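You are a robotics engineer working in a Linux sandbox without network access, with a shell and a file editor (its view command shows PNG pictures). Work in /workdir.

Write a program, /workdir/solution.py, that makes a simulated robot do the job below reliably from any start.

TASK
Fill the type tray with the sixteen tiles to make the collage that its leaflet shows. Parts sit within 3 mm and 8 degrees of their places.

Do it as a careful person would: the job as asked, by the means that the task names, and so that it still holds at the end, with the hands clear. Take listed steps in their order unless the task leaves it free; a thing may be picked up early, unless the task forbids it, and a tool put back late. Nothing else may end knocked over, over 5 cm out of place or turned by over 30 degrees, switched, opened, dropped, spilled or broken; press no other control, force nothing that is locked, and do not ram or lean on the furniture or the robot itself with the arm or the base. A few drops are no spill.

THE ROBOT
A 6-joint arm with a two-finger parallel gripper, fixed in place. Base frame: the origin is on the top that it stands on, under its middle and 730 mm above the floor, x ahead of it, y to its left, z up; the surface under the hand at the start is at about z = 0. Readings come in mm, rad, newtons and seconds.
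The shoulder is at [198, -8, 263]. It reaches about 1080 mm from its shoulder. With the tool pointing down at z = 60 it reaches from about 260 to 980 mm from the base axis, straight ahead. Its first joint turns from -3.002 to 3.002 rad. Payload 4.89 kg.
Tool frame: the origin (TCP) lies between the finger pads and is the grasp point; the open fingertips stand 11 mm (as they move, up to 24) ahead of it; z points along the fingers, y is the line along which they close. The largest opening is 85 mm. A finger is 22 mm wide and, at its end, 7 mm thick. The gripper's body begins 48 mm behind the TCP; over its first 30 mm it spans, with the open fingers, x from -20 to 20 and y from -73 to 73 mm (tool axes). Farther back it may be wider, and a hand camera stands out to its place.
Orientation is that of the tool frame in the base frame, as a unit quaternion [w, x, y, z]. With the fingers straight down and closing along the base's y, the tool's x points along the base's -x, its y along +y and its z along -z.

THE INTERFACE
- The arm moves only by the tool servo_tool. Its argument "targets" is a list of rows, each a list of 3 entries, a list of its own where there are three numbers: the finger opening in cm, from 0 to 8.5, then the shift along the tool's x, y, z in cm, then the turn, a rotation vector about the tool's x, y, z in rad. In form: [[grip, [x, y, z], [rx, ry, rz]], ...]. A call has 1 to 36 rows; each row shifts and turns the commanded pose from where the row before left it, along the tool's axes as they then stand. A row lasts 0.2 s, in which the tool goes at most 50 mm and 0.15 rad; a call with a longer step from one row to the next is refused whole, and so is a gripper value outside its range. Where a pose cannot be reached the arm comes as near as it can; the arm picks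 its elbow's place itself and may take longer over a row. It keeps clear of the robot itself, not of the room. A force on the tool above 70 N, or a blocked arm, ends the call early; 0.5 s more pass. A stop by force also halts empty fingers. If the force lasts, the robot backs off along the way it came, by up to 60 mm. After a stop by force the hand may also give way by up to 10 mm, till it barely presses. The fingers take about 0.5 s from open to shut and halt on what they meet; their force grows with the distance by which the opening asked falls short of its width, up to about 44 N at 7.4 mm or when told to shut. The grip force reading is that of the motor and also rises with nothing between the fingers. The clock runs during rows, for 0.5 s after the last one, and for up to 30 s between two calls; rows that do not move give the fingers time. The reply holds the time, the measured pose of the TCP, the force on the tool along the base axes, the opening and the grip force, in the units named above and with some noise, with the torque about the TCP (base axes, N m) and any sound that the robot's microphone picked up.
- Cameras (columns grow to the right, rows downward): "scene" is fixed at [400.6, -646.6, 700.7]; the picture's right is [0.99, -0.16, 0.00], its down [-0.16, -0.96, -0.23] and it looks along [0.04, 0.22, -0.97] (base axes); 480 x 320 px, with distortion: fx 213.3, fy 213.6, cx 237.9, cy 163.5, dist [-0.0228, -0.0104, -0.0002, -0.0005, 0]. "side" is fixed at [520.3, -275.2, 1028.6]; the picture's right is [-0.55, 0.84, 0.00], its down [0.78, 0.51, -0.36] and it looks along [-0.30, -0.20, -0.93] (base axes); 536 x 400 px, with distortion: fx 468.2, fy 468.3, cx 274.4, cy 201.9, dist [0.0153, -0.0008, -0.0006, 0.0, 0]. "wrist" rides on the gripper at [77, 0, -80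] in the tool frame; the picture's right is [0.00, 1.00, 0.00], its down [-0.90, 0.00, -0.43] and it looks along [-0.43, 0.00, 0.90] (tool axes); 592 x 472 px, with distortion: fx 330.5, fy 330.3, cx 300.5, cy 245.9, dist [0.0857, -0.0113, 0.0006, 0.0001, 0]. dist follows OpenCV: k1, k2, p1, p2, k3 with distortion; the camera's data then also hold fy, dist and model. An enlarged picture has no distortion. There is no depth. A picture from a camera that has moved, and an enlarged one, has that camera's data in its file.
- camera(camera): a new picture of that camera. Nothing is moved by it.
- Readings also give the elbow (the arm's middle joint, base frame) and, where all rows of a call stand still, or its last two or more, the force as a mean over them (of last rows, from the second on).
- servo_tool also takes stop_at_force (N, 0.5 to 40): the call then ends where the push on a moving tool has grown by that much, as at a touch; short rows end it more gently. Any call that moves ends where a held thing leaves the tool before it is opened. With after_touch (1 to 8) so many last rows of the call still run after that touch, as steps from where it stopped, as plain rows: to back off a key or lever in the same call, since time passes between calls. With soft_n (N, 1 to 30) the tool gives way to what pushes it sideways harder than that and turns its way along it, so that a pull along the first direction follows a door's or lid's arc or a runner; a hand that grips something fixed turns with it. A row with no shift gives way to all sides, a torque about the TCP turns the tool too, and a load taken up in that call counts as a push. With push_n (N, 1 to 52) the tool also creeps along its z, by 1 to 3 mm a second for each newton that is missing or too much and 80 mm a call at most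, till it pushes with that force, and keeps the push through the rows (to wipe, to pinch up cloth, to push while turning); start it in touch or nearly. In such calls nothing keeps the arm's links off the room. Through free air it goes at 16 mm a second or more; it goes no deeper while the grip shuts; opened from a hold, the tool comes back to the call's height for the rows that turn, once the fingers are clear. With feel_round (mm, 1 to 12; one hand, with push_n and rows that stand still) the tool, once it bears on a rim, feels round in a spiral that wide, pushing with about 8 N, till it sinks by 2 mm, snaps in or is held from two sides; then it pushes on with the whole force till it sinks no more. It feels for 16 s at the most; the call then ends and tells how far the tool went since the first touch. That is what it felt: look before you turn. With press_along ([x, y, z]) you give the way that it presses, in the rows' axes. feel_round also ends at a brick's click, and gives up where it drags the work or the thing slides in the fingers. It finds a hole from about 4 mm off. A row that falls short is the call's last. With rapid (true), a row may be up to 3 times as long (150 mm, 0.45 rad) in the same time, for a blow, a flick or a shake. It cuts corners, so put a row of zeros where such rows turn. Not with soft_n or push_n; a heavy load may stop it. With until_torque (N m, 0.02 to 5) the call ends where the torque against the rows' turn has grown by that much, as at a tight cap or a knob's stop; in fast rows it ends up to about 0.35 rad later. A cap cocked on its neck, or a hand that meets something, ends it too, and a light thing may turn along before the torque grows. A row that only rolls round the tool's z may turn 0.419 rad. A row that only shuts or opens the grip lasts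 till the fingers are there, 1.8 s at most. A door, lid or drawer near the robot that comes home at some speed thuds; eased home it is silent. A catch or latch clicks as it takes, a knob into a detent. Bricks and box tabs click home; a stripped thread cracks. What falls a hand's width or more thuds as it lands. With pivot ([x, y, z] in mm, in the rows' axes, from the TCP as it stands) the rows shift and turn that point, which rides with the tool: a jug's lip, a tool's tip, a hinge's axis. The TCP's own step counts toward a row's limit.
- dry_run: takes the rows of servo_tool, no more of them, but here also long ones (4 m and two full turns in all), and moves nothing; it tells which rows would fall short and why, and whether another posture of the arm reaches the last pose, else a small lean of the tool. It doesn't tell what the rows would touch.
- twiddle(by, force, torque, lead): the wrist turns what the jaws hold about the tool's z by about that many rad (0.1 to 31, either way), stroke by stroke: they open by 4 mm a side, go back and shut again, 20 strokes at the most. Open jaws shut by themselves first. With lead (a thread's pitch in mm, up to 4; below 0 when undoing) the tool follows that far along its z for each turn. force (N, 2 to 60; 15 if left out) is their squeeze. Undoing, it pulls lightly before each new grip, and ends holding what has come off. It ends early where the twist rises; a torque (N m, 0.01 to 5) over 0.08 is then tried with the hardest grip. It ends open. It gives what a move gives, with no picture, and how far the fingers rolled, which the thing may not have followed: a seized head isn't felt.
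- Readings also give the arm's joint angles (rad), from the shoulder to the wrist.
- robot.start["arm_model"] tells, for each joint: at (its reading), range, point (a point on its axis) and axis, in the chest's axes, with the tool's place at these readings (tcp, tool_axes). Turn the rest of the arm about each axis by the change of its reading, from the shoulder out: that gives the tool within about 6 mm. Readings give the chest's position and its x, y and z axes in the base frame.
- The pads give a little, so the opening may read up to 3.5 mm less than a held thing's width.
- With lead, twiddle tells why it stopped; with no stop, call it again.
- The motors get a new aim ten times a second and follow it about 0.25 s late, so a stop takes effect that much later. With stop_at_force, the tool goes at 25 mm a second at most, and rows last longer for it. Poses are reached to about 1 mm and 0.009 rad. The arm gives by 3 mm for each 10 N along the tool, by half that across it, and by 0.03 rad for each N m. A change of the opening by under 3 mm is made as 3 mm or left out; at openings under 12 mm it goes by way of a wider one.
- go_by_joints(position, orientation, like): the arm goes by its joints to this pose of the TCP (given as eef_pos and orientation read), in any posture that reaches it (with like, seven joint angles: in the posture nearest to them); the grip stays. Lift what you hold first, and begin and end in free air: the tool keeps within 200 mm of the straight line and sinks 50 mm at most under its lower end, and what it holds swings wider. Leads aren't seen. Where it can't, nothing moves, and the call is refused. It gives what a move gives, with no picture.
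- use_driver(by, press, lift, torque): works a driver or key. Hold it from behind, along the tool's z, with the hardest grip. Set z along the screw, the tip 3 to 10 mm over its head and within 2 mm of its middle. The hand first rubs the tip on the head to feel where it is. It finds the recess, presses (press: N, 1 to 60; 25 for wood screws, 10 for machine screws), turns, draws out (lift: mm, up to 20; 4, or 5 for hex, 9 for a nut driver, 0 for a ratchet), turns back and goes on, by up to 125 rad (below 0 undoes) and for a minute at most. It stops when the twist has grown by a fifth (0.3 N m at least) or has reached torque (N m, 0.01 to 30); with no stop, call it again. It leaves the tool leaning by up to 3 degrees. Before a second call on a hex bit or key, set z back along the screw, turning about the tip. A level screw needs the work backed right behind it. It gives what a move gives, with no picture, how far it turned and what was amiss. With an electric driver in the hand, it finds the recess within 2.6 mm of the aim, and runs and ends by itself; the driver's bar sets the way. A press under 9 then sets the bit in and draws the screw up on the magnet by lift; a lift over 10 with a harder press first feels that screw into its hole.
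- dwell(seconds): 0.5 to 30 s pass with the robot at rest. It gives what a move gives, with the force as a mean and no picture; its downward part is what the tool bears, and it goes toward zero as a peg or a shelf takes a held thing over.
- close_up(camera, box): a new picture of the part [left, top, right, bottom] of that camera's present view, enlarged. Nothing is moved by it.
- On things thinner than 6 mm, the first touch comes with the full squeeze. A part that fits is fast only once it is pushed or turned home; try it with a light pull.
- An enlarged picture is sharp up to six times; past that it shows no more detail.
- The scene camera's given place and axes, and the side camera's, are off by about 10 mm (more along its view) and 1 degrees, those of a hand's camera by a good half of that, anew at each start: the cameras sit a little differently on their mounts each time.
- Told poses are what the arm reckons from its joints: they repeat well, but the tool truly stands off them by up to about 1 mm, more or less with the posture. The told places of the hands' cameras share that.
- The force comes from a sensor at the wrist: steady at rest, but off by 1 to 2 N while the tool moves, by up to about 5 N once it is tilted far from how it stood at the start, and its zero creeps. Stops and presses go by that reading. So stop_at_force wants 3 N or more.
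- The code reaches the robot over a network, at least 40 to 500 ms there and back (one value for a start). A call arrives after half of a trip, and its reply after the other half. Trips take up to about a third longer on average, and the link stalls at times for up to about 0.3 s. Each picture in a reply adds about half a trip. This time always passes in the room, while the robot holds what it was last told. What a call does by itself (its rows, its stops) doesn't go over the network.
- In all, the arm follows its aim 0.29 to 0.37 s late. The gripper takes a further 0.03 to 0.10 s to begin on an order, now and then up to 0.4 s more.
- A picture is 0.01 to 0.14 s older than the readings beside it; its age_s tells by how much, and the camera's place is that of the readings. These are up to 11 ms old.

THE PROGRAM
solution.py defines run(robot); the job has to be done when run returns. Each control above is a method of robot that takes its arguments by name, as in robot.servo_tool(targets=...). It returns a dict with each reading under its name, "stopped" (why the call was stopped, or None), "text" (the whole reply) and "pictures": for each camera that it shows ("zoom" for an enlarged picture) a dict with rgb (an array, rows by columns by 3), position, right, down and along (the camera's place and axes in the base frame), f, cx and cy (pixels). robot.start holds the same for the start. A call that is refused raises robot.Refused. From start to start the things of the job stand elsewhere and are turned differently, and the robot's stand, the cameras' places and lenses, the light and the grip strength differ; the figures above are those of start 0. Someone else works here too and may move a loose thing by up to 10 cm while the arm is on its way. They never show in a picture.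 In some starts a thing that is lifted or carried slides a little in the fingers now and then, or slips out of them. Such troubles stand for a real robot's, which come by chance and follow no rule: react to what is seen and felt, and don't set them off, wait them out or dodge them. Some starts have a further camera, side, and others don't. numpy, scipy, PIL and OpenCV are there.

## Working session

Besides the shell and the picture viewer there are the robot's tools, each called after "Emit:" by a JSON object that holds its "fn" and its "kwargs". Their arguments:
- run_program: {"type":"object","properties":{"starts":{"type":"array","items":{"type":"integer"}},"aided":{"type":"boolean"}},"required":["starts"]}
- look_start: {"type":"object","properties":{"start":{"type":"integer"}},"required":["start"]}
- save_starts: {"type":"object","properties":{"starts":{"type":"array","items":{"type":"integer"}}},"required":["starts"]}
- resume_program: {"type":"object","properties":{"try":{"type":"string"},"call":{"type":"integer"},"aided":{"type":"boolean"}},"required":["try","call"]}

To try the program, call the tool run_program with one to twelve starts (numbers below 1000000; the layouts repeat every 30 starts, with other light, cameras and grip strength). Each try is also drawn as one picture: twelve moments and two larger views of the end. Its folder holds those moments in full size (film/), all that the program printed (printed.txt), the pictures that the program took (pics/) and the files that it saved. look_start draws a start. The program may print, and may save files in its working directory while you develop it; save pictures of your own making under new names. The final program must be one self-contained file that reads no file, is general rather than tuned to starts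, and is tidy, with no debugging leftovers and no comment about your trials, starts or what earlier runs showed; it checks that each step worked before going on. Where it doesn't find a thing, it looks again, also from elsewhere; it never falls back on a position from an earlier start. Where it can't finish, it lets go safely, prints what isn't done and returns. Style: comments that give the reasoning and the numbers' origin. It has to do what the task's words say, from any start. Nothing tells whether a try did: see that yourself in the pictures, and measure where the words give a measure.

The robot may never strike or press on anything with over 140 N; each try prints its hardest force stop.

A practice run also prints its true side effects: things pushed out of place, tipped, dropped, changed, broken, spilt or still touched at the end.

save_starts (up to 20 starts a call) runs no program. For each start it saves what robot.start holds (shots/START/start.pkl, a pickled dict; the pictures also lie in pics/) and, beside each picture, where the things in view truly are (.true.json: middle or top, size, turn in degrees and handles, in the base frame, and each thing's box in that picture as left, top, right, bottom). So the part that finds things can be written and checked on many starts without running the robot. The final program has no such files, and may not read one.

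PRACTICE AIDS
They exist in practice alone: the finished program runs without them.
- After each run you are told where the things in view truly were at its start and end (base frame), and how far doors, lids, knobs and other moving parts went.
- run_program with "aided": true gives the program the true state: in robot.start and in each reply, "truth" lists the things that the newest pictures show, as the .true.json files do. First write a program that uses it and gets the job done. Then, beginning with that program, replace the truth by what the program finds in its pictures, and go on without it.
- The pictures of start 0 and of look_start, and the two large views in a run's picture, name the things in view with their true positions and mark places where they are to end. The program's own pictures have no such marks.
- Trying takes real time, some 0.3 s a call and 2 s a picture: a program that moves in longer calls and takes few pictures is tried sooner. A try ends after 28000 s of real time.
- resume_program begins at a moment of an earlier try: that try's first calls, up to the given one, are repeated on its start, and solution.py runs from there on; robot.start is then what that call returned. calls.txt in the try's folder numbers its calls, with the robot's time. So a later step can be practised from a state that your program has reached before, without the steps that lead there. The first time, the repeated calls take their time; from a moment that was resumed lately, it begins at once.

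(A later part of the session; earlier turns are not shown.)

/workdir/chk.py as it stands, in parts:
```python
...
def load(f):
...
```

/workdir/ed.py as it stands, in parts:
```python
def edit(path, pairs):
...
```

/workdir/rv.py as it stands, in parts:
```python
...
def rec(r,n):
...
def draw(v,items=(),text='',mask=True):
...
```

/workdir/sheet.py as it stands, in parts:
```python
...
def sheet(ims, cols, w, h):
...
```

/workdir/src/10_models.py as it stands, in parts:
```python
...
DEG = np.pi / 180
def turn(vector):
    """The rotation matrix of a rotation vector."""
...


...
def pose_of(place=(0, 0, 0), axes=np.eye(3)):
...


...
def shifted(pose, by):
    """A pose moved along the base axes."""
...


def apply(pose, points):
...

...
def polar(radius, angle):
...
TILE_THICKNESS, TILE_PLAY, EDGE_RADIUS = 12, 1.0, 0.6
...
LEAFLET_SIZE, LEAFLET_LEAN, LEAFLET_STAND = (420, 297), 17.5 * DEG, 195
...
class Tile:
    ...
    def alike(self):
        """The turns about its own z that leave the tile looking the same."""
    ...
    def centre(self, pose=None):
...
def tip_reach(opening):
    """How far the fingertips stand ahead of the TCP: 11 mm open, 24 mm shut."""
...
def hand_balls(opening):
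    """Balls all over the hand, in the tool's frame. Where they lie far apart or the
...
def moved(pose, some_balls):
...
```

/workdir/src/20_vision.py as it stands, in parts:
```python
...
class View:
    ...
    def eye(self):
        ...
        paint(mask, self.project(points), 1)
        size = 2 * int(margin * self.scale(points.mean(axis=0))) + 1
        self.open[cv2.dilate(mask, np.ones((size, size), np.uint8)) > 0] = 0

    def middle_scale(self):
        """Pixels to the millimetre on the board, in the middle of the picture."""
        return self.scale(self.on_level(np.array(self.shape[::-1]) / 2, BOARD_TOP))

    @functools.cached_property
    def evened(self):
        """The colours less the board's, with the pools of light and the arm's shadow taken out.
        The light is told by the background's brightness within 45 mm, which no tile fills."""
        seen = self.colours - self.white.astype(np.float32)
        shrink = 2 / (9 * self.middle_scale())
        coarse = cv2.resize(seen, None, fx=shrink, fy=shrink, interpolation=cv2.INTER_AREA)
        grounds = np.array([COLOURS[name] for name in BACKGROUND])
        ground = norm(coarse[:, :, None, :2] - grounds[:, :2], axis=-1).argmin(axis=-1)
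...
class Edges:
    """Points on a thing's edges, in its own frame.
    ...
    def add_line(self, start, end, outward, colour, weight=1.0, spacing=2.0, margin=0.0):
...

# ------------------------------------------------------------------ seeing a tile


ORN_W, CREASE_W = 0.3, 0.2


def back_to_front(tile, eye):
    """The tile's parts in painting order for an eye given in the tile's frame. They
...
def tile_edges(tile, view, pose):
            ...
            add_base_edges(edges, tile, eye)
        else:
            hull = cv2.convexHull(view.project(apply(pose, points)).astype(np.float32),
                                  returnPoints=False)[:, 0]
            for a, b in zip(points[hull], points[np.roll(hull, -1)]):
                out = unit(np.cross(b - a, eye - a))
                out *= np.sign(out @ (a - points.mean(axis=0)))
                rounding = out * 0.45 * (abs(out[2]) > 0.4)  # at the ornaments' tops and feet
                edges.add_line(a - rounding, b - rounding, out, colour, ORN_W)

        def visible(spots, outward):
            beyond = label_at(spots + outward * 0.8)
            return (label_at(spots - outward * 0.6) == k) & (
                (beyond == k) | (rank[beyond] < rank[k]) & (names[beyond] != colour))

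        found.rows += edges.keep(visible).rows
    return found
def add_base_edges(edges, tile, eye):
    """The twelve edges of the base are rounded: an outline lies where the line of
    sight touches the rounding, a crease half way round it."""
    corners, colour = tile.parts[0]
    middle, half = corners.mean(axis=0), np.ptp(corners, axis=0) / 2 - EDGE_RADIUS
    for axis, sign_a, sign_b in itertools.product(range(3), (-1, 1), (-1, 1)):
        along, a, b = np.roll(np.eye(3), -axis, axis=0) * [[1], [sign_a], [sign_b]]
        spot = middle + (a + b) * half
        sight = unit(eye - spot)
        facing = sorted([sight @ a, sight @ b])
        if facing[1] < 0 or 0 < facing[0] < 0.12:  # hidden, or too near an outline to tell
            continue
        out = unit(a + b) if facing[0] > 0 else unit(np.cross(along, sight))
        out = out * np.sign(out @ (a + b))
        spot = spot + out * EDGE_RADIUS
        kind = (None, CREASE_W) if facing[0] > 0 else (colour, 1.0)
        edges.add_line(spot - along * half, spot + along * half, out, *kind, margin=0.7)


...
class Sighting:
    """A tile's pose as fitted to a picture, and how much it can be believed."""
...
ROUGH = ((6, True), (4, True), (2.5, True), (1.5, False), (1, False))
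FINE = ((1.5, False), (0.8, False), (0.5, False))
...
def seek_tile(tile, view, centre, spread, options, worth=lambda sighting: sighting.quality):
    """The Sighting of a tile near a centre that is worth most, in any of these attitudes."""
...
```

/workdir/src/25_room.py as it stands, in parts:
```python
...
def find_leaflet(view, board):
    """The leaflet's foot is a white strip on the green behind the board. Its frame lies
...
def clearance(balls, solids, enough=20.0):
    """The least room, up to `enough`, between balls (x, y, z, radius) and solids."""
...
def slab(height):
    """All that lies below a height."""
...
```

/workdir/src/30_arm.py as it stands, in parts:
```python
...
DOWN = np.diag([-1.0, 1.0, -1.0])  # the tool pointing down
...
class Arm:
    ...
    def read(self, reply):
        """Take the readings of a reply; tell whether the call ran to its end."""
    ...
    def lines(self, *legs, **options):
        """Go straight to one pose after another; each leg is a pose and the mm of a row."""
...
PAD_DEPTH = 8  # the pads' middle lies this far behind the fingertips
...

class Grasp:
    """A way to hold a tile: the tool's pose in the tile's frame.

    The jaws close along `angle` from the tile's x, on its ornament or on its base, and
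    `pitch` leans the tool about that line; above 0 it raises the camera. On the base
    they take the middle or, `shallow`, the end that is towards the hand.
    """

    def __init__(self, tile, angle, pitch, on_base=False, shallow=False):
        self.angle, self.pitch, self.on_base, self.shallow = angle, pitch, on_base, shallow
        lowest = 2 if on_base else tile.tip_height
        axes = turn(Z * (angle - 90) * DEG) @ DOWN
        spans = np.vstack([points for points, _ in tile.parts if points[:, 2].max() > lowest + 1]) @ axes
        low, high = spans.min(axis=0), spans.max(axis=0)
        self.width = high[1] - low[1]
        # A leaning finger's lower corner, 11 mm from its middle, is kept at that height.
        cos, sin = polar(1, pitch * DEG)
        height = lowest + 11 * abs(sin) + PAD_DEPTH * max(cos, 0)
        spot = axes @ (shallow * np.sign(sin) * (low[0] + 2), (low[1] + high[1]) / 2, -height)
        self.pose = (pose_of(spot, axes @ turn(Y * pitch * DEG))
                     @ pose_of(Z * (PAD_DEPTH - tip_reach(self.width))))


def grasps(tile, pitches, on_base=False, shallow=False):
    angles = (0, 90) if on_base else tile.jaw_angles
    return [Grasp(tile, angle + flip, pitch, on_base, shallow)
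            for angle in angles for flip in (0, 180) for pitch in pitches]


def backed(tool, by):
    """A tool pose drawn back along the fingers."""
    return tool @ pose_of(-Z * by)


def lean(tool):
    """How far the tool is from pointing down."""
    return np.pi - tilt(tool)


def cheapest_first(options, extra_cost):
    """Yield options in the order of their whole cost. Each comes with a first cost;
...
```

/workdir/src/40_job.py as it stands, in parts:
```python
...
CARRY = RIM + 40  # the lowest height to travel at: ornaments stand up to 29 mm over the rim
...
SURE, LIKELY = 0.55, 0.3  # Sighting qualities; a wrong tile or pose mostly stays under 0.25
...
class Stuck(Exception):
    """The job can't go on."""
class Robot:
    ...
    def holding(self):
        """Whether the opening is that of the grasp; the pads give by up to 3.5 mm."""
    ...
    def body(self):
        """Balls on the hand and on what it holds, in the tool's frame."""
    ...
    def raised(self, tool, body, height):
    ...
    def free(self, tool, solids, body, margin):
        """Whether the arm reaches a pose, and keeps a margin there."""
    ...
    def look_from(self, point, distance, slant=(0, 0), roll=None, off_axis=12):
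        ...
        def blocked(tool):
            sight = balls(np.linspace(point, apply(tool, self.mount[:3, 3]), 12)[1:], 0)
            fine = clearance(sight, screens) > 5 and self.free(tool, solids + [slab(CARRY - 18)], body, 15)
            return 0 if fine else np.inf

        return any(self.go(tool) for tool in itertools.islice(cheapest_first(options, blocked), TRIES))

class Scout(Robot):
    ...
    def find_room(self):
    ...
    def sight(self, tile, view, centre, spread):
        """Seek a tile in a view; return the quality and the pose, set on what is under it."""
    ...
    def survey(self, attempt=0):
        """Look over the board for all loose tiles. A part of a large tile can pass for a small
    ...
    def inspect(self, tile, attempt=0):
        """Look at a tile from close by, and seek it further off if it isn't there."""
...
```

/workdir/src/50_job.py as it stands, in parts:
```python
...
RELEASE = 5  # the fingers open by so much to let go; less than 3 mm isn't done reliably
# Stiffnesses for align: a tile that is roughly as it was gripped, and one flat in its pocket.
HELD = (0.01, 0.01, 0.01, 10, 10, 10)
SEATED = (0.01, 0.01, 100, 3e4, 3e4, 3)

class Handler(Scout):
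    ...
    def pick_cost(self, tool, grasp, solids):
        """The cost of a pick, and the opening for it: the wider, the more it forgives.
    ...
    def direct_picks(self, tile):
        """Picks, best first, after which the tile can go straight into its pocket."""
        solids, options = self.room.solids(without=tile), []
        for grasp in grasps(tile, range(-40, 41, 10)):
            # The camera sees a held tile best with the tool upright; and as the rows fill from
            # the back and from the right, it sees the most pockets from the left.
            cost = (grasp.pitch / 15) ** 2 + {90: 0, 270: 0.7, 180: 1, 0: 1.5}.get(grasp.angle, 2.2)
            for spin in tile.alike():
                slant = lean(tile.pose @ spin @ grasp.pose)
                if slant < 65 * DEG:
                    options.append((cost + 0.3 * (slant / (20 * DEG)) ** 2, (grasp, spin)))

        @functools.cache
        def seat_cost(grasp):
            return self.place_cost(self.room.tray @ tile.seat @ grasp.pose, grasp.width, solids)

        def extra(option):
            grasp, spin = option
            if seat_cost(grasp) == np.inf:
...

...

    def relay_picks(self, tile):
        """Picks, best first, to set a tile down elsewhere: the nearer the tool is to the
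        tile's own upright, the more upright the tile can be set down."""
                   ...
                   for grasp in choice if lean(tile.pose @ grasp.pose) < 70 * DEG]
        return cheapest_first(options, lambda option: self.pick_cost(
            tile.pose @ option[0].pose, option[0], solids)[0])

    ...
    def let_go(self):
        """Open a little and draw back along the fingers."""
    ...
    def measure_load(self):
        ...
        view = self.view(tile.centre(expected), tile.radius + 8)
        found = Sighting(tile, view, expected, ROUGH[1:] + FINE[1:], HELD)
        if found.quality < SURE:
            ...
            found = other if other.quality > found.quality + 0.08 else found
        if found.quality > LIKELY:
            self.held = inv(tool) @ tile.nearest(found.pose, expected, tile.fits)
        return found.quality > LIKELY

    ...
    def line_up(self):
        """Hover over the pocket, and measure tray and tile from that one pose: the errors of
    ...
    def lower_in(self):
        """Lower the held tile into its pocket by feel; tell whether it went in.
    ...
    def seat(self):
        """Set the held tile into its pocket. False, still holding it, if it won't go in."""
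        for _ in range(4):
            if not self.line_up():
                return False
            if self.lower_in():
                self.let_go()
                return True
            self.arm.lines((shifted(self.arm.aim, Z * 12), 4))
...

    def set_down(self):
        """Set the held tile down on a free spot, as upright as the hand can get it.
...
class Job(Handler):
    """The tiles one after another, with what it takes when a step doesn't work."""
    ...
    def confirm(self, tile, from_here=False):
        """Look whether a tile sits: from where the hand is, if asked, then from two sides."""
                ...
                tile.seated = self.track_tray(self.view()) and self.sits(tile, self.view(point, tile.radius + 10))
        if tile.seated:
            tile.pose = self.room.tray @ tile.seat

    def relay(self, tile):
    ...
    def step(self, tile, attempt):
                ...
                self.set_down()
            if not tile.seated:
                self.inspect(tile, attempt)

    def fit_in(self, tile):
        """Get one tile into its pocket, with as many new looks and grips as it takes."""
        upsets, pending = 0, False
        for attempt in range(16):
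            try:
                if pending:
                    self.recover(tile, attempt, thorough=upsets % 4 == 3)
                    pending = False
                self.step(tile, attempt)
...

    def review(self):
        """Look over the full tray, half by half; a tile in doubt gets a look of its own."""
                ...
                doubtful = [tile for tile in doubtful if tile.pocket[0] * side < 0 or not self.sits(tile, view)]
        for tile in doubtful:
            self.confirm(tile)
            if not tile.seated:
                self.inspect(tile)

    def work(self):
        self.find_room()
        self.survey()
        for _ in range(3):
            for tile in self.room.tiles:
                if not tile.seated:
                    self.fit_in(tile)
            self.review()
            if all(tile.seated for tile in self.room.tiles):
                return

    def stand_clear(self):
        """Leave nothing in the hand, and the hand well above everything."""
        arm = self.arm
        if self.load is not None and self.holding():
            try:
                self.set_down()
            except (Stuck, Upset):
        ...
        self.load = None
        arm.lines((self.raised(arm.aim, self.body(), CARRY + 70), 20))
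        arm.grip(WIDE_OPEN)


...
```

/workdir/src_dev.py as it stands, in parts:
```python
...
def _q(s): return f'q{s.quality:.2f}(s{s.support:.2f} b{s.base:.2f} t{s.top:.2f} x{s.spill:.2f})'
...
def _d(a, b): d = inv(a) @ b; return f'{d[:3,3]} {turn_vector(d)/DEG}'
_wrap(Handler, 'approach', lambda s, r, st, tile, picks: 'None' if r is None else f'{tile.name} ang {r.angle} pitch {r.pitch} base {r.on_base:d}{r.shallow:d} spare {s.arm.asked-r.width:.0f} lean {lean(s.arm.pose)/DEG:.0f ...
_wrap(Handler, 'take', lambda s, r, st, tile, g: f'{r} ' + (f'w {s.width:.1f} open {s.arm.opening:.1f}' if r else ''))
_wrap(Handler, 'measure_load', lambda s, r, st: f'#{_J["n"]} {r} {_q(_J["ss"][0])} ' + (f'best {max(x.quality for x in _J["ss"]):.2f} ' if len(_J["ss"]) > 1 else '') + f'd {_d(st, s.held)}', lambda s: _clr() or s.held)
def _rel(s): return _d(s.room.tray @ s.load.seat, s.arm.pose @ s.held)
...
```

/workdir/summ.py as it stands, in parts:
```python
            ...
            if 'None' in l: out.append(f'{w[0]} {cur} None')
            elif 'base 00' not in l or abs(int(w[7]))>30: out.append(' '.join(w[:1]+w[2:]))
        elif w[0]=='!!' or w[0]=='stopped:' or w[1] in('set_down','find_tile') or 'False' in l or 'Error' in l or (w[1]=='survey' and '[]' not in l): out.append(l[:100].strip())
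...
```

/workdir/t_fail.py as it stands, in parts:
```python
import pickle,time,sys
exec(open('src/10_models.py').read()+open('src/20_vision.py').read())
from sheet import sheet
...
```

View /workdir/v/a.png

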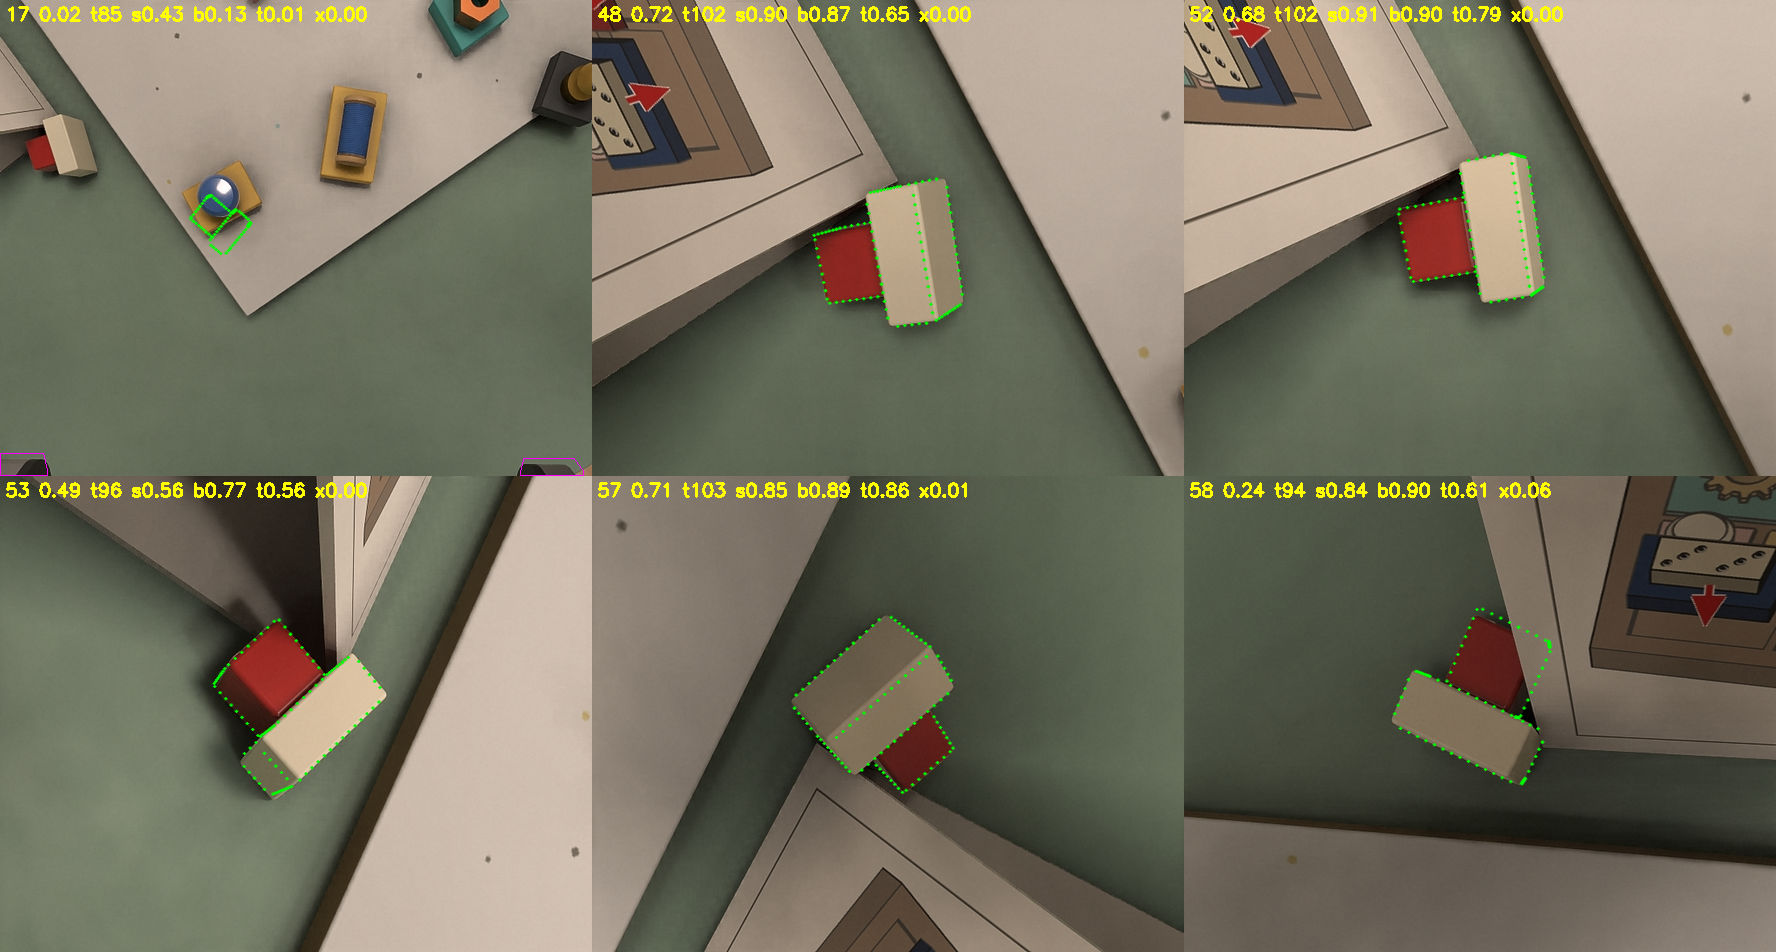

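```bash
cd /workdir && cat > /tmp/e1.py <<'EOF'
exec(open('/workdir/ed.py').read())
edit('src/20_vision.py',[
("""ORN_W, CREASE_W = 0.3, 0.2


def back_to_front""","""# The base's outline is the surest guide. The ornaments' shapes are known less well, and
# the sheen on a rounded crease shifts it by up to half a millimetre.
ORNAMENT_WEIGHT, CREASE_WEIGHT = 0.3, 0.2


def back_to_front"""),
("colour, ORN_W)","colour, ORNAMENT_WEIGHT)"),
("(None, CREASE_W)","(None, CREASE_WEIGHT)"),
("""# ------------------------------------------------------------------ seeing a tile


# The""","""# ------------------------------------------------------------------ seeing a tile

# The"""),
])
edit('src/30_arm.py',[
(("class Grasp:","def backed("),'''class Grasp:
    """A way to hold a tile: the pads' middle and the tool's axes in the tile's frame,
    the width between the pads, and a cost that tells how second-rate it is."""

    def __init__(self, spot, axes, width, cost):
        self.pose = pose_of(spot, axes) @ pose_of(Z * (PAD_DEPTH - tip_reach(width)))
        self.width, self.cost = width, cost


def side_grasp(tile, angle, pitch, cost, on_base=False, shallow=False):
    """The jaws close along `angle` from the tile's x, on its ornament or on its base, and
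    `pitch` leans the tool about that line; above 0 it raises the camera. On the base
    they take the middle or, `shallow`, the end that is towards the hand."""
    lowest = 2 if on_base else tile.tip_height
    axes = turn(Z * (angle - 90) * DEG) @ DOWN
    spans = np.vstack([points for points, _ in tile.parts if points[:, 2].max() > lowest + 1]) @ axes
    low, high = spans.min(axis=0), spans.max(axis=0)
    # A leaning finger's lower corner, 11 mm from its middle, is kept at that height.
    cos, sin = polar(1, pitch * DEG)
    height = lowest + 11 * abs(sin) + PAD_DEPTH * max(cos, 0)
    spot = axes @ (shallow * np.sign(sin) * (low[0] + 2), (low[1] + high[1]) / 2, -height)
    return Grasp(spot, axes @ turn(Y * pitch * DEG), high[1] - low[1], cost)


def both_ways(angles):
    return [angle + flip for angle in angles for flip in (0, 180)]


def seating_grasps(tile):
    """Grasps by the ornament, with which a tile can go into its pocket. The camera sees a
    held tile best with the tool upright; and as the rows fill from the back and from the
    right, it sees the most pockets from the left."""
    sides = {90: 0, 270: 0.7, 180: 1, 0: 1.5}
    return [side_grasp(tile, angle, pitch, (pitch / 15) ** 2 + sides.get(angle, 2.2))
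            for angle in both_ways(tile.jaw_angles) for pitch in range(-40, 41, 10)]


def relay_grasps(tile):
    """Grasps to set a tile down elsewhere. The nearer the tool is to the tile's own upright,
    the more upright it can be set down; the base gives the pads the best hold."""
    found = [side_grasp(tile, angle, pitch, abs(pitch) / 10 + shallow, True, shallow)
             for angle in both_ways((0, 90)) for pitch in range(-170, 181, 10) for shallow in (0, 1)]
    found += [side_grasp(tile, angle, pitch, abs(pitch) / 10 + 1.5)
              for angle in both_ways(tile.jaw_angles) for pitch in range(-90, 91, 10)]
    # One that lies with an end against something is taken by its underside and its top.
    # That only gets it into the open, so it comes last.
    for angle, end, aside in itertools.product(range(0, 360, 15), (-1, 1), (-6, 0, 6)):
        axes = turn(Z * angle * DEG) @ turn(X * end * 90 * DEG)
        spot = Z * tile.height / 2 + axes @ (aside, 0, -4)
        found.append(Grasp(spot, axes, tile.height, 20 + abs(aside) / 3))
    return found


'''),
])
edit('src/40_job.py',[
('''            fine = clearance(sight, screens) > 5 and self.free(tool, solids + [slab(CARRY - 18)], body, 15)
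            return 0 if fine else np.inf
''','''            fine = clearance(sight, screens) > 5 and self.free(tool, solids + [slab(CARRY - 18)], body, 15)
            # A line of sight that passes close by a tall thing may lose part of a tile to it.
            return 2 * (20 - clearance(sight[1:], screens)) if fine else np.inf
'''),
])
edit('src/50_job.py',[
(("        for grasp in grasps(tile, range(-40, 41, 10)):","        @functools.cache"),
'''        for grasp, spin in itertools.product(seating_grasps(tile), tile.alike()):
            slant = lean(tile.pose @ spin @ grasp.pose)
            if slant < 65 * DEG:
                options.append((grasp.cost + 0.3 * (slant / (20 * DEG)) ** 2, (grasp, spin)))

'''),
(('''        """Picks, best first, to set a tile down elsewhere: the nearer''',"        return cheapest_first(options, lambda option: self.pick_cost("),
'''        """Picks, best first, to set a tile down elsewhere."""
        solids = self.room.solids(without=tile)
        options = [(grasp.cost + slant / (25 * DEG), (grasp, np.eye(4))) for grasp in relay_grasps(tile)
                   if (slant := lean(tile.pose @ grasp.pose)) < 70 * DEG]
'''),
(('''        found = Sighting(tile, view, expected, ROUGH[1:] + FINE[1:], HELD)''',"        if found.quality > LIKELY:\n            self.held"),
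'''        # Colours are too rough a guide for the tilt, so it is only set free for the sharp edges.
        found = Sighting(tile, view, Sighting(tile, view, expected, ROUGH[1:], UNTILTED).pose, FINE[1:], HELD)
        swings = [turn(tool[:3, 1] * swing * DEG) @ turn(tool[:3, 2] * roll * DEG) @ expected[:3, :3]
                  for swing in range(-60, 61, 12) for roll in (-15, 0, 15)]
        swung = seek_tile(tile, view, tile.centre(expected), 12, swings)
        if swung.quality > found.quality + 0.08:
            found = swung
'''),
('''# Stiffnesses for align: a tile that is roughly as it was gripped, and one flat in its pocket.
HELD = (0.01, 0.01, 0.01, 10, 10, 10)
''','''# Stiffnesses for align: a tile that is roughly as it was gripped, one that is taken to have
# kept its tilt, and one flat in its pocket.
HELD = (0.01, 0.01, 0.01, 10, 10, 10)
UNTILTED = (0.01, 0.01, 0.01, 1e3, 1e3, 10)
'''),
(('''        """Set the held tile into its pocket. False''',"            if self.lower_in():"),
'''        """Set the held tile into its pocket. False, still holding it, if it won't go in.
        Should a second measuring miss too, the aim shifts by the pocket's play to each side."""
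        for aside in (0 * X, 0 * X, X, -X, Y, -Y):
            if not self.line_up():
                return False
            self.held = pose_of(aside * 0.6 * TILE_PLAY) @ self.held
'''),
(('''    def work(self):''',"    def stand_clear"),
'''    def work(self):
        """Fill the tray in the leaflet's order. A tile that defies this is left for a later
        round, when its neighbours are out of the way."""
        self.find_room()
        self.survey()
        for _ in range(3):
            for tile in self.room.tiles:
                try:
                    self.fit_in(tile)
                except Stuck as reason:
                    print(f"Left for later: {reason}.")
                    self.empty_hand()
            self.review()
            if all(tile.seated for tile in self.room.tiles):
                return

'''),
(('''    def stand_clear(self):''',"        arm.lines((self.raised(arm.aim, self.body(), CARRY + 70), 20))"),
'''    def empty_hand(self):
        """Put down what is held: on a free spot or, failing that, gently where the hand is."""
        arm = self.arm
        if self.load is not None and self.holding():
            try:
                self.set_down()
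            except (Stuck, Upset):
                arm.lines((shifted(arm.aim, -Z * arm.aim[2, 3]), 3), stop_at_force=4)
        if self.load is not None:
            self.let_go()

    def stand_clear(self):
        """Leave nothing in the hand, and the hand well above everything."""
        arm = self.arm
        self.empty_hand()
'''),
('''        for attempt in range(16):
            try:
''','''        for attempt in range(16):
            if tile.seated:
                return
            try:
'''),
('''            if tile.seated:
                return
        raise Stuck(f"the {tile.name} tile does not get into its pocket")''',
'''        if not tile.seated:
            raise Stuck(f"the {tile.name} tile does not get into its pocket")'''),
('''        for tile in doubtful:
            self.confirm(tile)
            if not tile.seated:
                self.inspect(tile)
''','''        for tile in doubtful:
            if tile.seated:
                self.confirm(tile)
'''),
])
s=open('/workdir/src_dev.py').read()
s=s.replace("ang {r.angle} pitch {r.pitch} base {r.on_base:d}{r.shallow:d} spare","cost {r.cost:.1f} w {r.width:.0f} tip {lean(r.pose)/DEG:.0f} spare")
s=s.replace("""{_q(_J["ss"][0])} ' + (f'best {max(x.quality for x in _J["ss"]):.2f} ' if len(_J["ss"]) > 1 else '')""","""{_q(_J["ss"][1])} ' + (f'best {max(x.quality for x in _J["ss"][2:]):.2f} ')""")
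open('/workdir/src_dev.py','w').write(s)
s=open('/workdir/summ.py').read()
s=s.replace("elif 'base 00' not in l or abs(int(w[7]))>30:","elif 'cost' in l and (int(w[9])>30 or float(w[5])>6):")
open('/workdir/summ.py','w').write(s)
EOF
python /tmp/e1.py && ./build.sh dev && cat > t_pick.py <<'EOF'
# t_pick.py RUN n 'tile': list picks in the state recorded at view n
from rv import *
r,n,name=sys.argv[1:4]; d,v=rec(r,n); t=d['T'][name]
st=pickle.load(open(f'shots/{int(r.split("_")[1])%30}/start.pkl','rb')) if os.path.exists(f'shots/{int(r.split("_")[1])%30}/start.pkl') else None
class R: start=st
J=Job(R); J.room=d['room']; J.mount=d['mount']
for f in (J.direct_picks,J.relay_picks):
    t0=time.time(); L=list(itertools.islice(f(t),6)); print(f.__name__,round(time.time()-t0,1),'s')
    for g,s in L: print('  cost',round(g.cost,1),'w',round(g.width),'lean',round(lean(t.pose@s@g.pose)/DEG),J.pick_cost(t.pose@s@g.pose,g,J.room.solids(t)))
EOF
python t_pick.py 12_8 53 'cream die'
```

```text
direct_picks 0.1 s
relay_picks 1.2 s
```

```bash
cd /workdir && cat > /tmp/d.py <<'EOF'
import sys; sys.path.insert(0,'/workdir')
from rv import *
d,v=rec('12_8',53); t=d['T']['cream die']; room=d['room']
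print(t.pose, inv(room.leaflet)@t.pose)
print(apply(inv(room.leaflet)@t.pose,t.points))
S=room.solids(t)
out=[]
for g in relay_grasps(t):
    tool=t.pose@g.pose
    if lean(tool)<70*DEG:
        c=[min(clearance(moved(backed(tool,by),hand_balls(g.width+7)),[s]) for by in (0,12,28,55)) for s in S[:4]]
        out.append((min(c),g.cost,lean(tool)/DEG,np.array(c),(inv(room.leaflet)@tool)[:3,:].T.ravel()))
for o in sorted(out,key=lambda o:-o[0])[:12]: print(*[np.round(x,1) for x in o])
EOF
python /tmp/d.py
```

```text
[[   0.19   -0.36    0.91  491.85]
 [  -0.08   -0.93   -0.35 -220.93]
 [   0.98   -0.     -0.21   14.2 ]
 [   0.      0.      0.      1.  ]] [[   0.08    0.93    0.35 -241.77]
 [   0.19   -0.36    0.91   -4.59]
 [   0.98   -0.     -0.21   14.2 ]
 [   0.      0.      0.      1.  ]]
[[-257.12   -1.22    3.  ]
 [-252.9     9.74    0.52]
 [-228.2   -12.38    2.9 ]
 [-223.98   -1.42    0.42]
 [-255.35    3.19   25.5 ]
 [-251.13   14.14   23.02]
 [-226.42   -7.97   25.4 ]
 [-222.2     2.99   22.92]
 [-245.94    7.76    3.63]
 [-239.86   23.56    0.05]
 [-230.45    1.79    3.57]
 [-224.37   17.58    0.  ]
 [-244.66   10.94   19.87]
 [-238.57   26.74   16.3 ]
 [-229.17    4.96   19.81]
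 [-223.09   20.76   16.24]]
3.5 17.0 58.1 [ 9.1 20.   3.5  6.1] [   0.2    0.5    0.8    0.9   -0.4   -0.     0.3    0.8   -0.5 -243.6   -9.4   30.2]
1.2 16.0 48.1 [ 8.8 20.   1.2  8.3] [   0.2    0.6    0.7    0.9   -0.4   -0.     0.3    0.7   -0.7 -242.4   -6.3   31.9]
0.1 22.0 60.5 [ 0.1 20.   6.  10.9] [   0.5   -0.     0.8   -0.4   -0.9    0.2    0.8   -0.4   -0.5 -248.1   16.5   25.6]
-0.4 16.0 58.1 [-0.2 20.   3.2 -0.4] [   0.2    0.5    0.8    0.9   -0.4   -0.     0.3    0.8   -0.5 -244.3  -11.2   20.9]
-0.5 15.0 48.1 [-0.5 20.   0.2  2.1] [   0.2    0.6    0.7    0.9   -0.4   -0.     0.3    0.7   -0.7 -243.1   -8.1   22.6]
-0.6 14.0 38.1 [-0.2 20.  -0.6  4. ] [   0.3    0.7    0.6    0.9   -0.4   -0.     0.2    0.6   -0.8 -241.9   -4.9   24.1]
-0.8 18.0 68.1 [ 9.7 20.   6.4 -0.8] [   0.1    0.3    0.9    0.9   -0.4   -0.     0.3    0.9   -0.4 -244.6  -12.1   28.3]
-1.1 13.0 28.1 [ 0.4 20.  -1.1  6.6] [  -0.3   -0.8   -0.5   -0.9    0.4    0.     0.2    0.4   -0.9 -240.6   -1.7   25.2]
-1.2 15.0 38.1 [ 9.1 20.  -1.2  9.9] [   0.3    0.7    0.6    0.9   -0.4   -0.     0.2    0.6   -0.8 -241.1   -3.1   33.4]
-1.2 15.0 38.1 [ 9.1 20.  -1.2  3.6] [  -0.3   -0.7   -0.6   -0.9    0.4    0.     0.2    0.6   -0.8 -241.1   -3.1   33.4]
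-1.3 11.0 8.1 [ 2.9 20.  -1.3 11.3] [  -0.4   -0.9   -0.1   -0.9    0.4    0.     0.     0.1   -1.  -238.1    4.7   26.5]
-1.3 12.0 18.1 [ 1.4 20.  -1.3  9.1] [  -0.3   -0.9   -0.3   -0.9    0.4    0.     0.1    0.3   -1.  -239.3    1.6   26. ]
```

```bash
cd /workdir && cat >> /tmp/d.py <<'EOF'
print()
for o in sorted([o for o in out if o[1]>=20 and o[4][6]>0],key=lambda o:o[2])[:24]: print(*[np.round(x,1) for x in o])
ims=[]
for n in (48,53,57,58):
    d,v=rec('12_8',n); e=Edges(); L=LEAFLET_SIZE; top=np.array([0,*polar(L[1],np.pi/2-LEAFLET_LEAN)])
    for s in(-1,1):
        p=X*s*L[0]/2; e.add_line(p,p+top,X,None); e.add_line(p+top,p+Y*LEAFLET_STAND,X,None); e.add_line(p,p+Y*LEAFLET_STAND,X,None)
    e.add_line(-X*210,X*210,X,None)
    ims.append(draw(v,[(e,room.leaflet,(0,255,0))],str(n)))
cv2.imwrite('v/a.png',sheet(ims,2,592,476))
EOF
python /tmp/d.py | tail -24
```

```text
-16.2 22.0 18.9 [ -1.4  20.  -16.2  10.8] [   0.9   -0.3    0.3   -0.4   -0.9    0.2    0.2   -0.3   -0.9 -245.3   15.9   27.7]
-14.0 20.0 18.9 [  0.1  20.  -14.    9. ] [   0.9   -0.3    0.3   -0.4   -0.9    0.2    0.2   -0.3   -0.9 -239.8   14.1   29.2]
-17.3 22.0 18.9 [  1.6  20.  -17.3   7.2] [   0.9   -0.3    0.3   -0.4   -0.9    0.2    0.2   -0.3   -0.9 -234.3   12.3   30.7]
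-16.2 22.0 18.9 [  1.6  20.  -16.2   7.2] [  -0.9    0.3   -0.3    0.4    0.9   -0.2    0.2   -0.3   -0.9 -234.3   12.3   30.7]
-10.6 20.0 18.9 [  0.1  20.  -10.6   9. ] [  -0.9    0.3   -0.3    0.4    0.9   -0.2    0.2   -0.3   -0.9 -239.8   14.1   29.2]
-5.1 22.0 18.9 [-1.4 20.  -5.1 10.8] [  -0.9    0.3   -0.3    0.4    0.9   -0.2    0.2   -0.3   -0.9 -245.3   15.9   27.7]
-15.2 22.0 31.9 [ -5.1  20.  -15.2  11. ] [   0.8   -0.2    0.5   -0.4   -0.9    0.2    0.4   -0.3   -0.8 -249.3   16.7   24.5]
-15.3 20.0 31.9 [ -2.2  20.  -15.3   9.7] [   0.8   -0.2    0.5   -0.4   -0.9    0.2    0.4   -0.3   -0.8 -244.3   15.4   27.4]
-15.6 22.0 31.9 [  0.8  20.  -15.6   9.2] [   0.8   -0.2    0.5   -0.4   -0.9    0.2    0.4   -0.3   -0.8 -239.2   14.1   30.3]
-2.0 22.0 31.9 [ 0.8 20.  -2.   9.2] [  -0.8    0.2   -0.5    0.4    0.9   -0.2    0.4   -0.3   -0.8 -239.2   14.1   30.3]
-2.2 20.0 31.9 [-2.2 20.   3.   9.7] [  -0.8    0.2   -0.5    0.4    0.9   -0.2    0.4   -0.3   -0.8 -244.3   15.4   27.4]
-5.1 22.0 31.9 [-5.1 20.   8.1 11. ] [  -0.8    0.2   -0.5    0.4    0.9   -0.2    0.4   -0.3   -0.8 -249.3   16.7   24.5]
-8.0 22.0 46.0 [-8.  20.  -5.7 11.1] [   0.7   -0.1    0.7   -0.4   -0.9    0.2    0.6   -0.4   -0.7 -252.5   16.9   20.3]
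-10.0 20.0 46.0 [ -3.9  20.  -10.   10.6] [   0.7   -0.1    0.7   -0.4   -0.9    0.2    0.6   -0.4   -0.7 -248.2   16.2   24.4]
-14.3 22.0 46.0 [  0.3  20.  -14.3  10.8] [   0.7   -0.1    0.7   -0.4   -0.9    0.2    0.6   -0.4   -0.7 -243.9   15.5   28.6]
-7.5 22.0 46.0 [-7.5 20.   3.4 10.8] [  -0.7    0.1   -0.7    0.4    0.9   -0.2    0.6   -0.4   -0.7 -243.9   15.5   28.6]
-11.7 20.0 46.0 [-11.7  20.    7.7  10.6] [  -0.7    0.1   -0.7    0.4    0.9   -0.2    0.6   -0.4   -0.7 -248.2   16.2   24.4]
-15.8 22.0 46.0 [-15.8  20.   12.   11.1] [  -0.7    0.1   -0.7    0.4    0.9   -0.2    0.6   -0.4   -0.7 -252.5   16.9   20.3]
-10.0 22.0 60.5 [-10.   20.   12.4   5.7] [   0.5   -0.     0.8   -0.4   -0.9    0.2    0.8   -0.4   -0.5 -254.5   16.7   15.5]
-4.9 20.0 60.5 [-4.9 20.   9.2  8.8] [   0.5   -0.     0.8   -0.4   -0.9    0.2    0.8   -0.4   -0.5 -251.3   16.6   20.6]
0.1 22.0 60.5 [ 0.1 20.   6.  10.9] [   0.5   -0.     0.8   -0.4   -0.9    0.2    0.8   -0.4   -0.5 -248.1   16.5   25.6]
-39.4 22.0 60.5 [-39.4  20.    6.   10.9] [  -0.5    0.    -0.8    0.4    0.9   -0.2    0.8   -0.4   -0.5 -248.1   16.5   25.6]
-44.5 20.0 60.5 [-44.5  20.    9.2   8.8] [  -0.5    0.    -0.8    0.4    0.9   -0.2    0.8   -0.4   -0.5 -251.3   16.6   20.6]
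-49.6 22.0 60.5 [-49.6  20.   12.4   5.7] [  -0.5    0.    -0.8    0.4    0.9   -0.2    0.8   -0.4   -0.5 -254.5   16.7   15.5]
```

View /workdir/v/a.png

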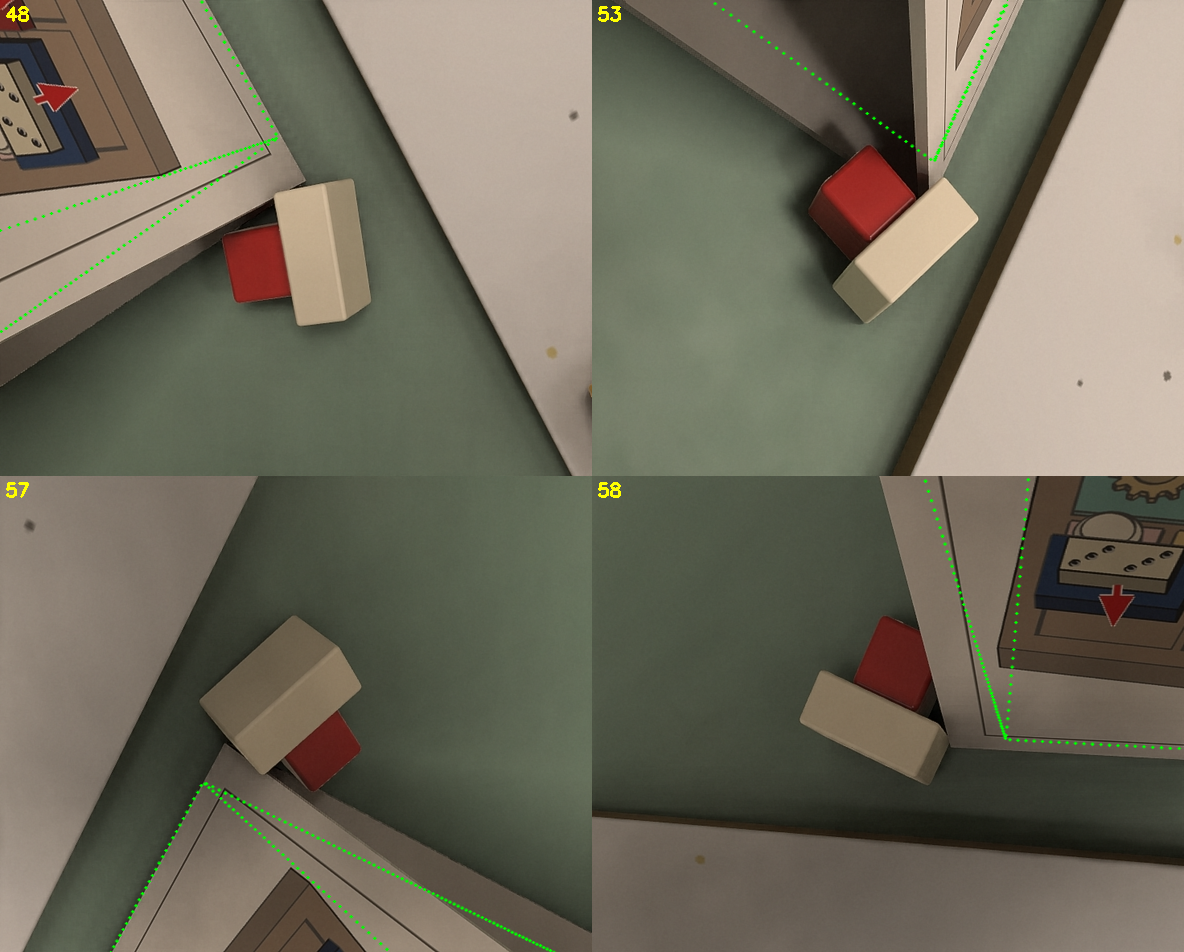

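```bash
cd /workdir && for s in 0 1 2 5 8 20; do grep find_room runs/012_start$s/log.txt | cut -c1-130; python - <<EOF
import json,glob
for f in sorted(glob.glob('/workdir/shots/$s/pics/*.true.json')+glob.glob('/workdir/shots/$s/*.true.json'))[:3]:
    d=json.load(open(f)); d=d if isinstance(d,list) else d.get('things',d)
    for t in d:
        if any(k in json.dumps(t).lower() for k in('leaflet','stand','board')): print('   ',f.split('/')[-1][:12],{k:v for k,v in t.items() if k!='box'})
    break
EOF
done
```

```text
49 find_room board [307.5 -450.0 12.0 y-90.1 t0.0] leaflet [-10.0 188.5 -12.0 y0.0 t0.0] tray [320.4 -449.7 36.3 y-89.8 t0.0] whit
39 find_room board [534.6 -101.9 12.0 y-44.7 t0.0] leaflet [-82.5 193.5 -12.0 y-0.5 t0.0] tray [544.1 -91.8 36.2 y-45.0 t0.0] whit
49 find_room board [305.0 -449.9 12.0 y-90.1 t0.0] leaflet [-10.0 188.5 -12.0 y-0.0 t0.0] tray [353.1 -457.1 36.3 y-86.1 t0.0] whi
43 find_room board [252.6 -447.5 12.0 y-89.8 t0.0] leaflet [-25.0 188.5 -12.0 y-0.0 t0.0] tray [270.1 -449.6 36.3 y-90.0 t0.0] whi
45 find_room board [305.1 -449.9 12.0 y-90.1 t0.0] leaflet [12.5 191.0 -12.0 y-0.0 t0.0] tray [320.6 -450.6 36.9 y-90.0 t0.1] whit
44 find_room board [307.5 -450.1 12.0 y-90.1 t0.0] leaflet [-15.0 191.0 -12.0 y-1.0 t0.0] tray [320.0 -449.9 36.2 y-89.9 t0.0] whi
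```

```bash
cd /workdir && ls shots/8 shots/8/pics; python -c "
import json
d=json.load(open('/workdir/shots/8/pics/000_side.true.json')) if __import__('os').path.exists('/workdir/shots/8/pics/000_side.true.json') else json.load(open('/workdir/shots/8/pics/000_scene.true.json'))
print(json.dumps(d)[:2500])"
```

```text
shots/8:
pics
start.pkl

shots/8/pics:
000_scene.json
000_scene.png
000_scene.true.json
000_side.json
000_side.png
000_side.true.json
000_wrist.json
000_wrist.png
000_wrist.true.json
{"time_s": 0.0, "things": [{"name": "type tray", "centre": [311.0, -450.0, 25.0], "size": [250.0, 171.0, 25.0], "yaw": -90.0, "tilt": 0, "foot_top_z": [12.0, 37.0], "box": [256, 138, 334, 244]}, {"name": "teal cog tile", "centre": [246.0, -853.0, 14.0], "size": [43.0, 43.0, 28.0], "yaw": -172.0, "tilt": 0, "foot_top_z": [0.0, 28.0], "box": [223, 327, 242, 346]}, {"name": "cream cork tile", "centre": [172.0, -575.0, 29.0], "size": [29.0, 43.0, 33.0], "yaw": 52.0, "tilt": 0, "foot_top_z": [12.0, 45.0], "box": [219, 216, 239, 235]}, {"name": "red domino tile", "centre": [354.0, -725.0, 25.0], "size": [57.0, 43.0, 26.0], "yaw": 178.0, "tilt": 0, "foot_top_z": [12.0, 38.0], "box": [271, 287, 296, 309]}, {"name": "blue thimble tile", "centre": [145.0, -715.0, 29.0], "size": [29.0, 43.0, 33.0], "yaw": -22.0, "tilt": 0, "foot_top_z": [12.0, 45.0], "box": [197, 265, 216, 286]}, {"name": "black star tile", "centre": [455.0, -749.0, 26.0], "size": [43.0, 43.0, 27.0], "yaw": 99.0, "tilt": 0, "foot_top_z": [12.0, 39.0], "box": [311, 306, 329, 325]}, {"name": "pink knob tile", "centre": [391.0, -611.0, 28.0], "size": [31.0, 31.0, 32.0], "yaw": 66.0, "tilt": 0, "foot_top_z": [12.0, 44.0], "box": [299, 249, 316, 266]}, {"name": "yellow bobbin tile", "centre": [356.0, -132.0, 27.0], "size":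 [49.0, 31.0, 31.0], "yaw": -133.0, "tilt": 0, "foot_top_z": [12.0, 43.0], "box": [323, 69, 345, 89]}, {"name": "black finial tile", "centre": [239.0, -82.0, 32.0], "size": [31.0, 31.0, 39.0], "yaw": 129.0, "tilt": 0, "foot_top_z": [12.0, 51.0], "box": [287, 43, 302, 60]}, {"name": "green reel tile", "centre": [399.0, -287.0, 30.0], "size": [31.0, 31.0, 35.0], "yaw": 20.0, "tilt": 0, "foot_top_z": [12.0, 47.0], "box": [330, 131, 344, 145]}, {"name": "cream die tile", "centre": [505.0, -226.0, 11.0], "size": [23.0, 31.0, 30.0], "yaw": -21.0, "tilt": 100, "foot_top_z": [-3.0, 25.0], "box": [371, 117, 387, 130]}, {"name": "teal nut tile", "centre": [267.0, -150.0, 26.0], "size": [31.0, 31.0, 27.0], "yaw": -90.0, "tilt": 0, "foot_top_z": [12.0, 39.0], "box": [292, 70, 306, 86]}, {"name": "blue domino tile", "centre": [180.0, -327.0, 25.0], "size": [55.0, 39.0, 26.0], "yaw": 117.0, "tilt": 0, "foot_top_z": [12.0, 38.0], "box": [243, 123, 262, 147]}, {"name": "red thimble tile", "centre": [451.0, -606.0, 29.0], "size": [27.0, 39.0, 33.0], "yaw": -22.0, "tilt": 0, "foot_top_z": [12.0, 45.0], "box": [322, 252, 339, 270]}, {"name": "cream cog tile", "centre": [244.0, -684.0, 26.0], "size": [39.0,
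```

```bash
cd /workdir && cat > t_leaf.py <<'EOF'
from rv import *
ims=[]
for r in sys.argv[1:]:
    d,v=rec(r,1); d2,_=rec(r,15); room=d2['room']; v.pose=d['tool']@d2['mount']
    L,_=find_leaflet(v,room.board)
    print(r,(inv(room.board)@L)[:3,3],_)
    e=Edges(); top=np.array([0,*polar(LEAFLET_SIZE[1],np.pi/2-LEAFLET_LEAN)])
    for s in(-1,1):
        p=X*s*LEAFLET_SIZE[0]/2; e.add_line(p,p+top,X,None,spacing=6); e.add_line(p,p+Y*LEAFLET_STAND,X,None,spacing=6)
    e.add_line(-X*LEAFLET_SIZE[0]/2,X*LEAFLET_SIZE[0]/2,X,None,spacing=6)
    im=draw(v,[(e,L,(0,255,0))],r)[:240]; ims.append(cv2.resize(im,None,fx=1.5,fy=1.5))
cv2.imwrite('v/a.png',sheet(ims,2,888,360))
EOF
python t_leaf.py 12_0 12_1 12_2 12_5 12_8 12_20
```

```text
12_0 [-10.  188.5 -12. ] 0.89191675
12_1 [-82.5 193.5 -12. ] 0.91290987
12_2 [-10.  188.5 -12. ] 0.90930605
12_5 [-25.  188.5 -12. ] 0.8556627
12_8 [ 12.5 191.  -12. ] 0.8969303
12_20 [-15. 191. -12.] 0.9023548
```

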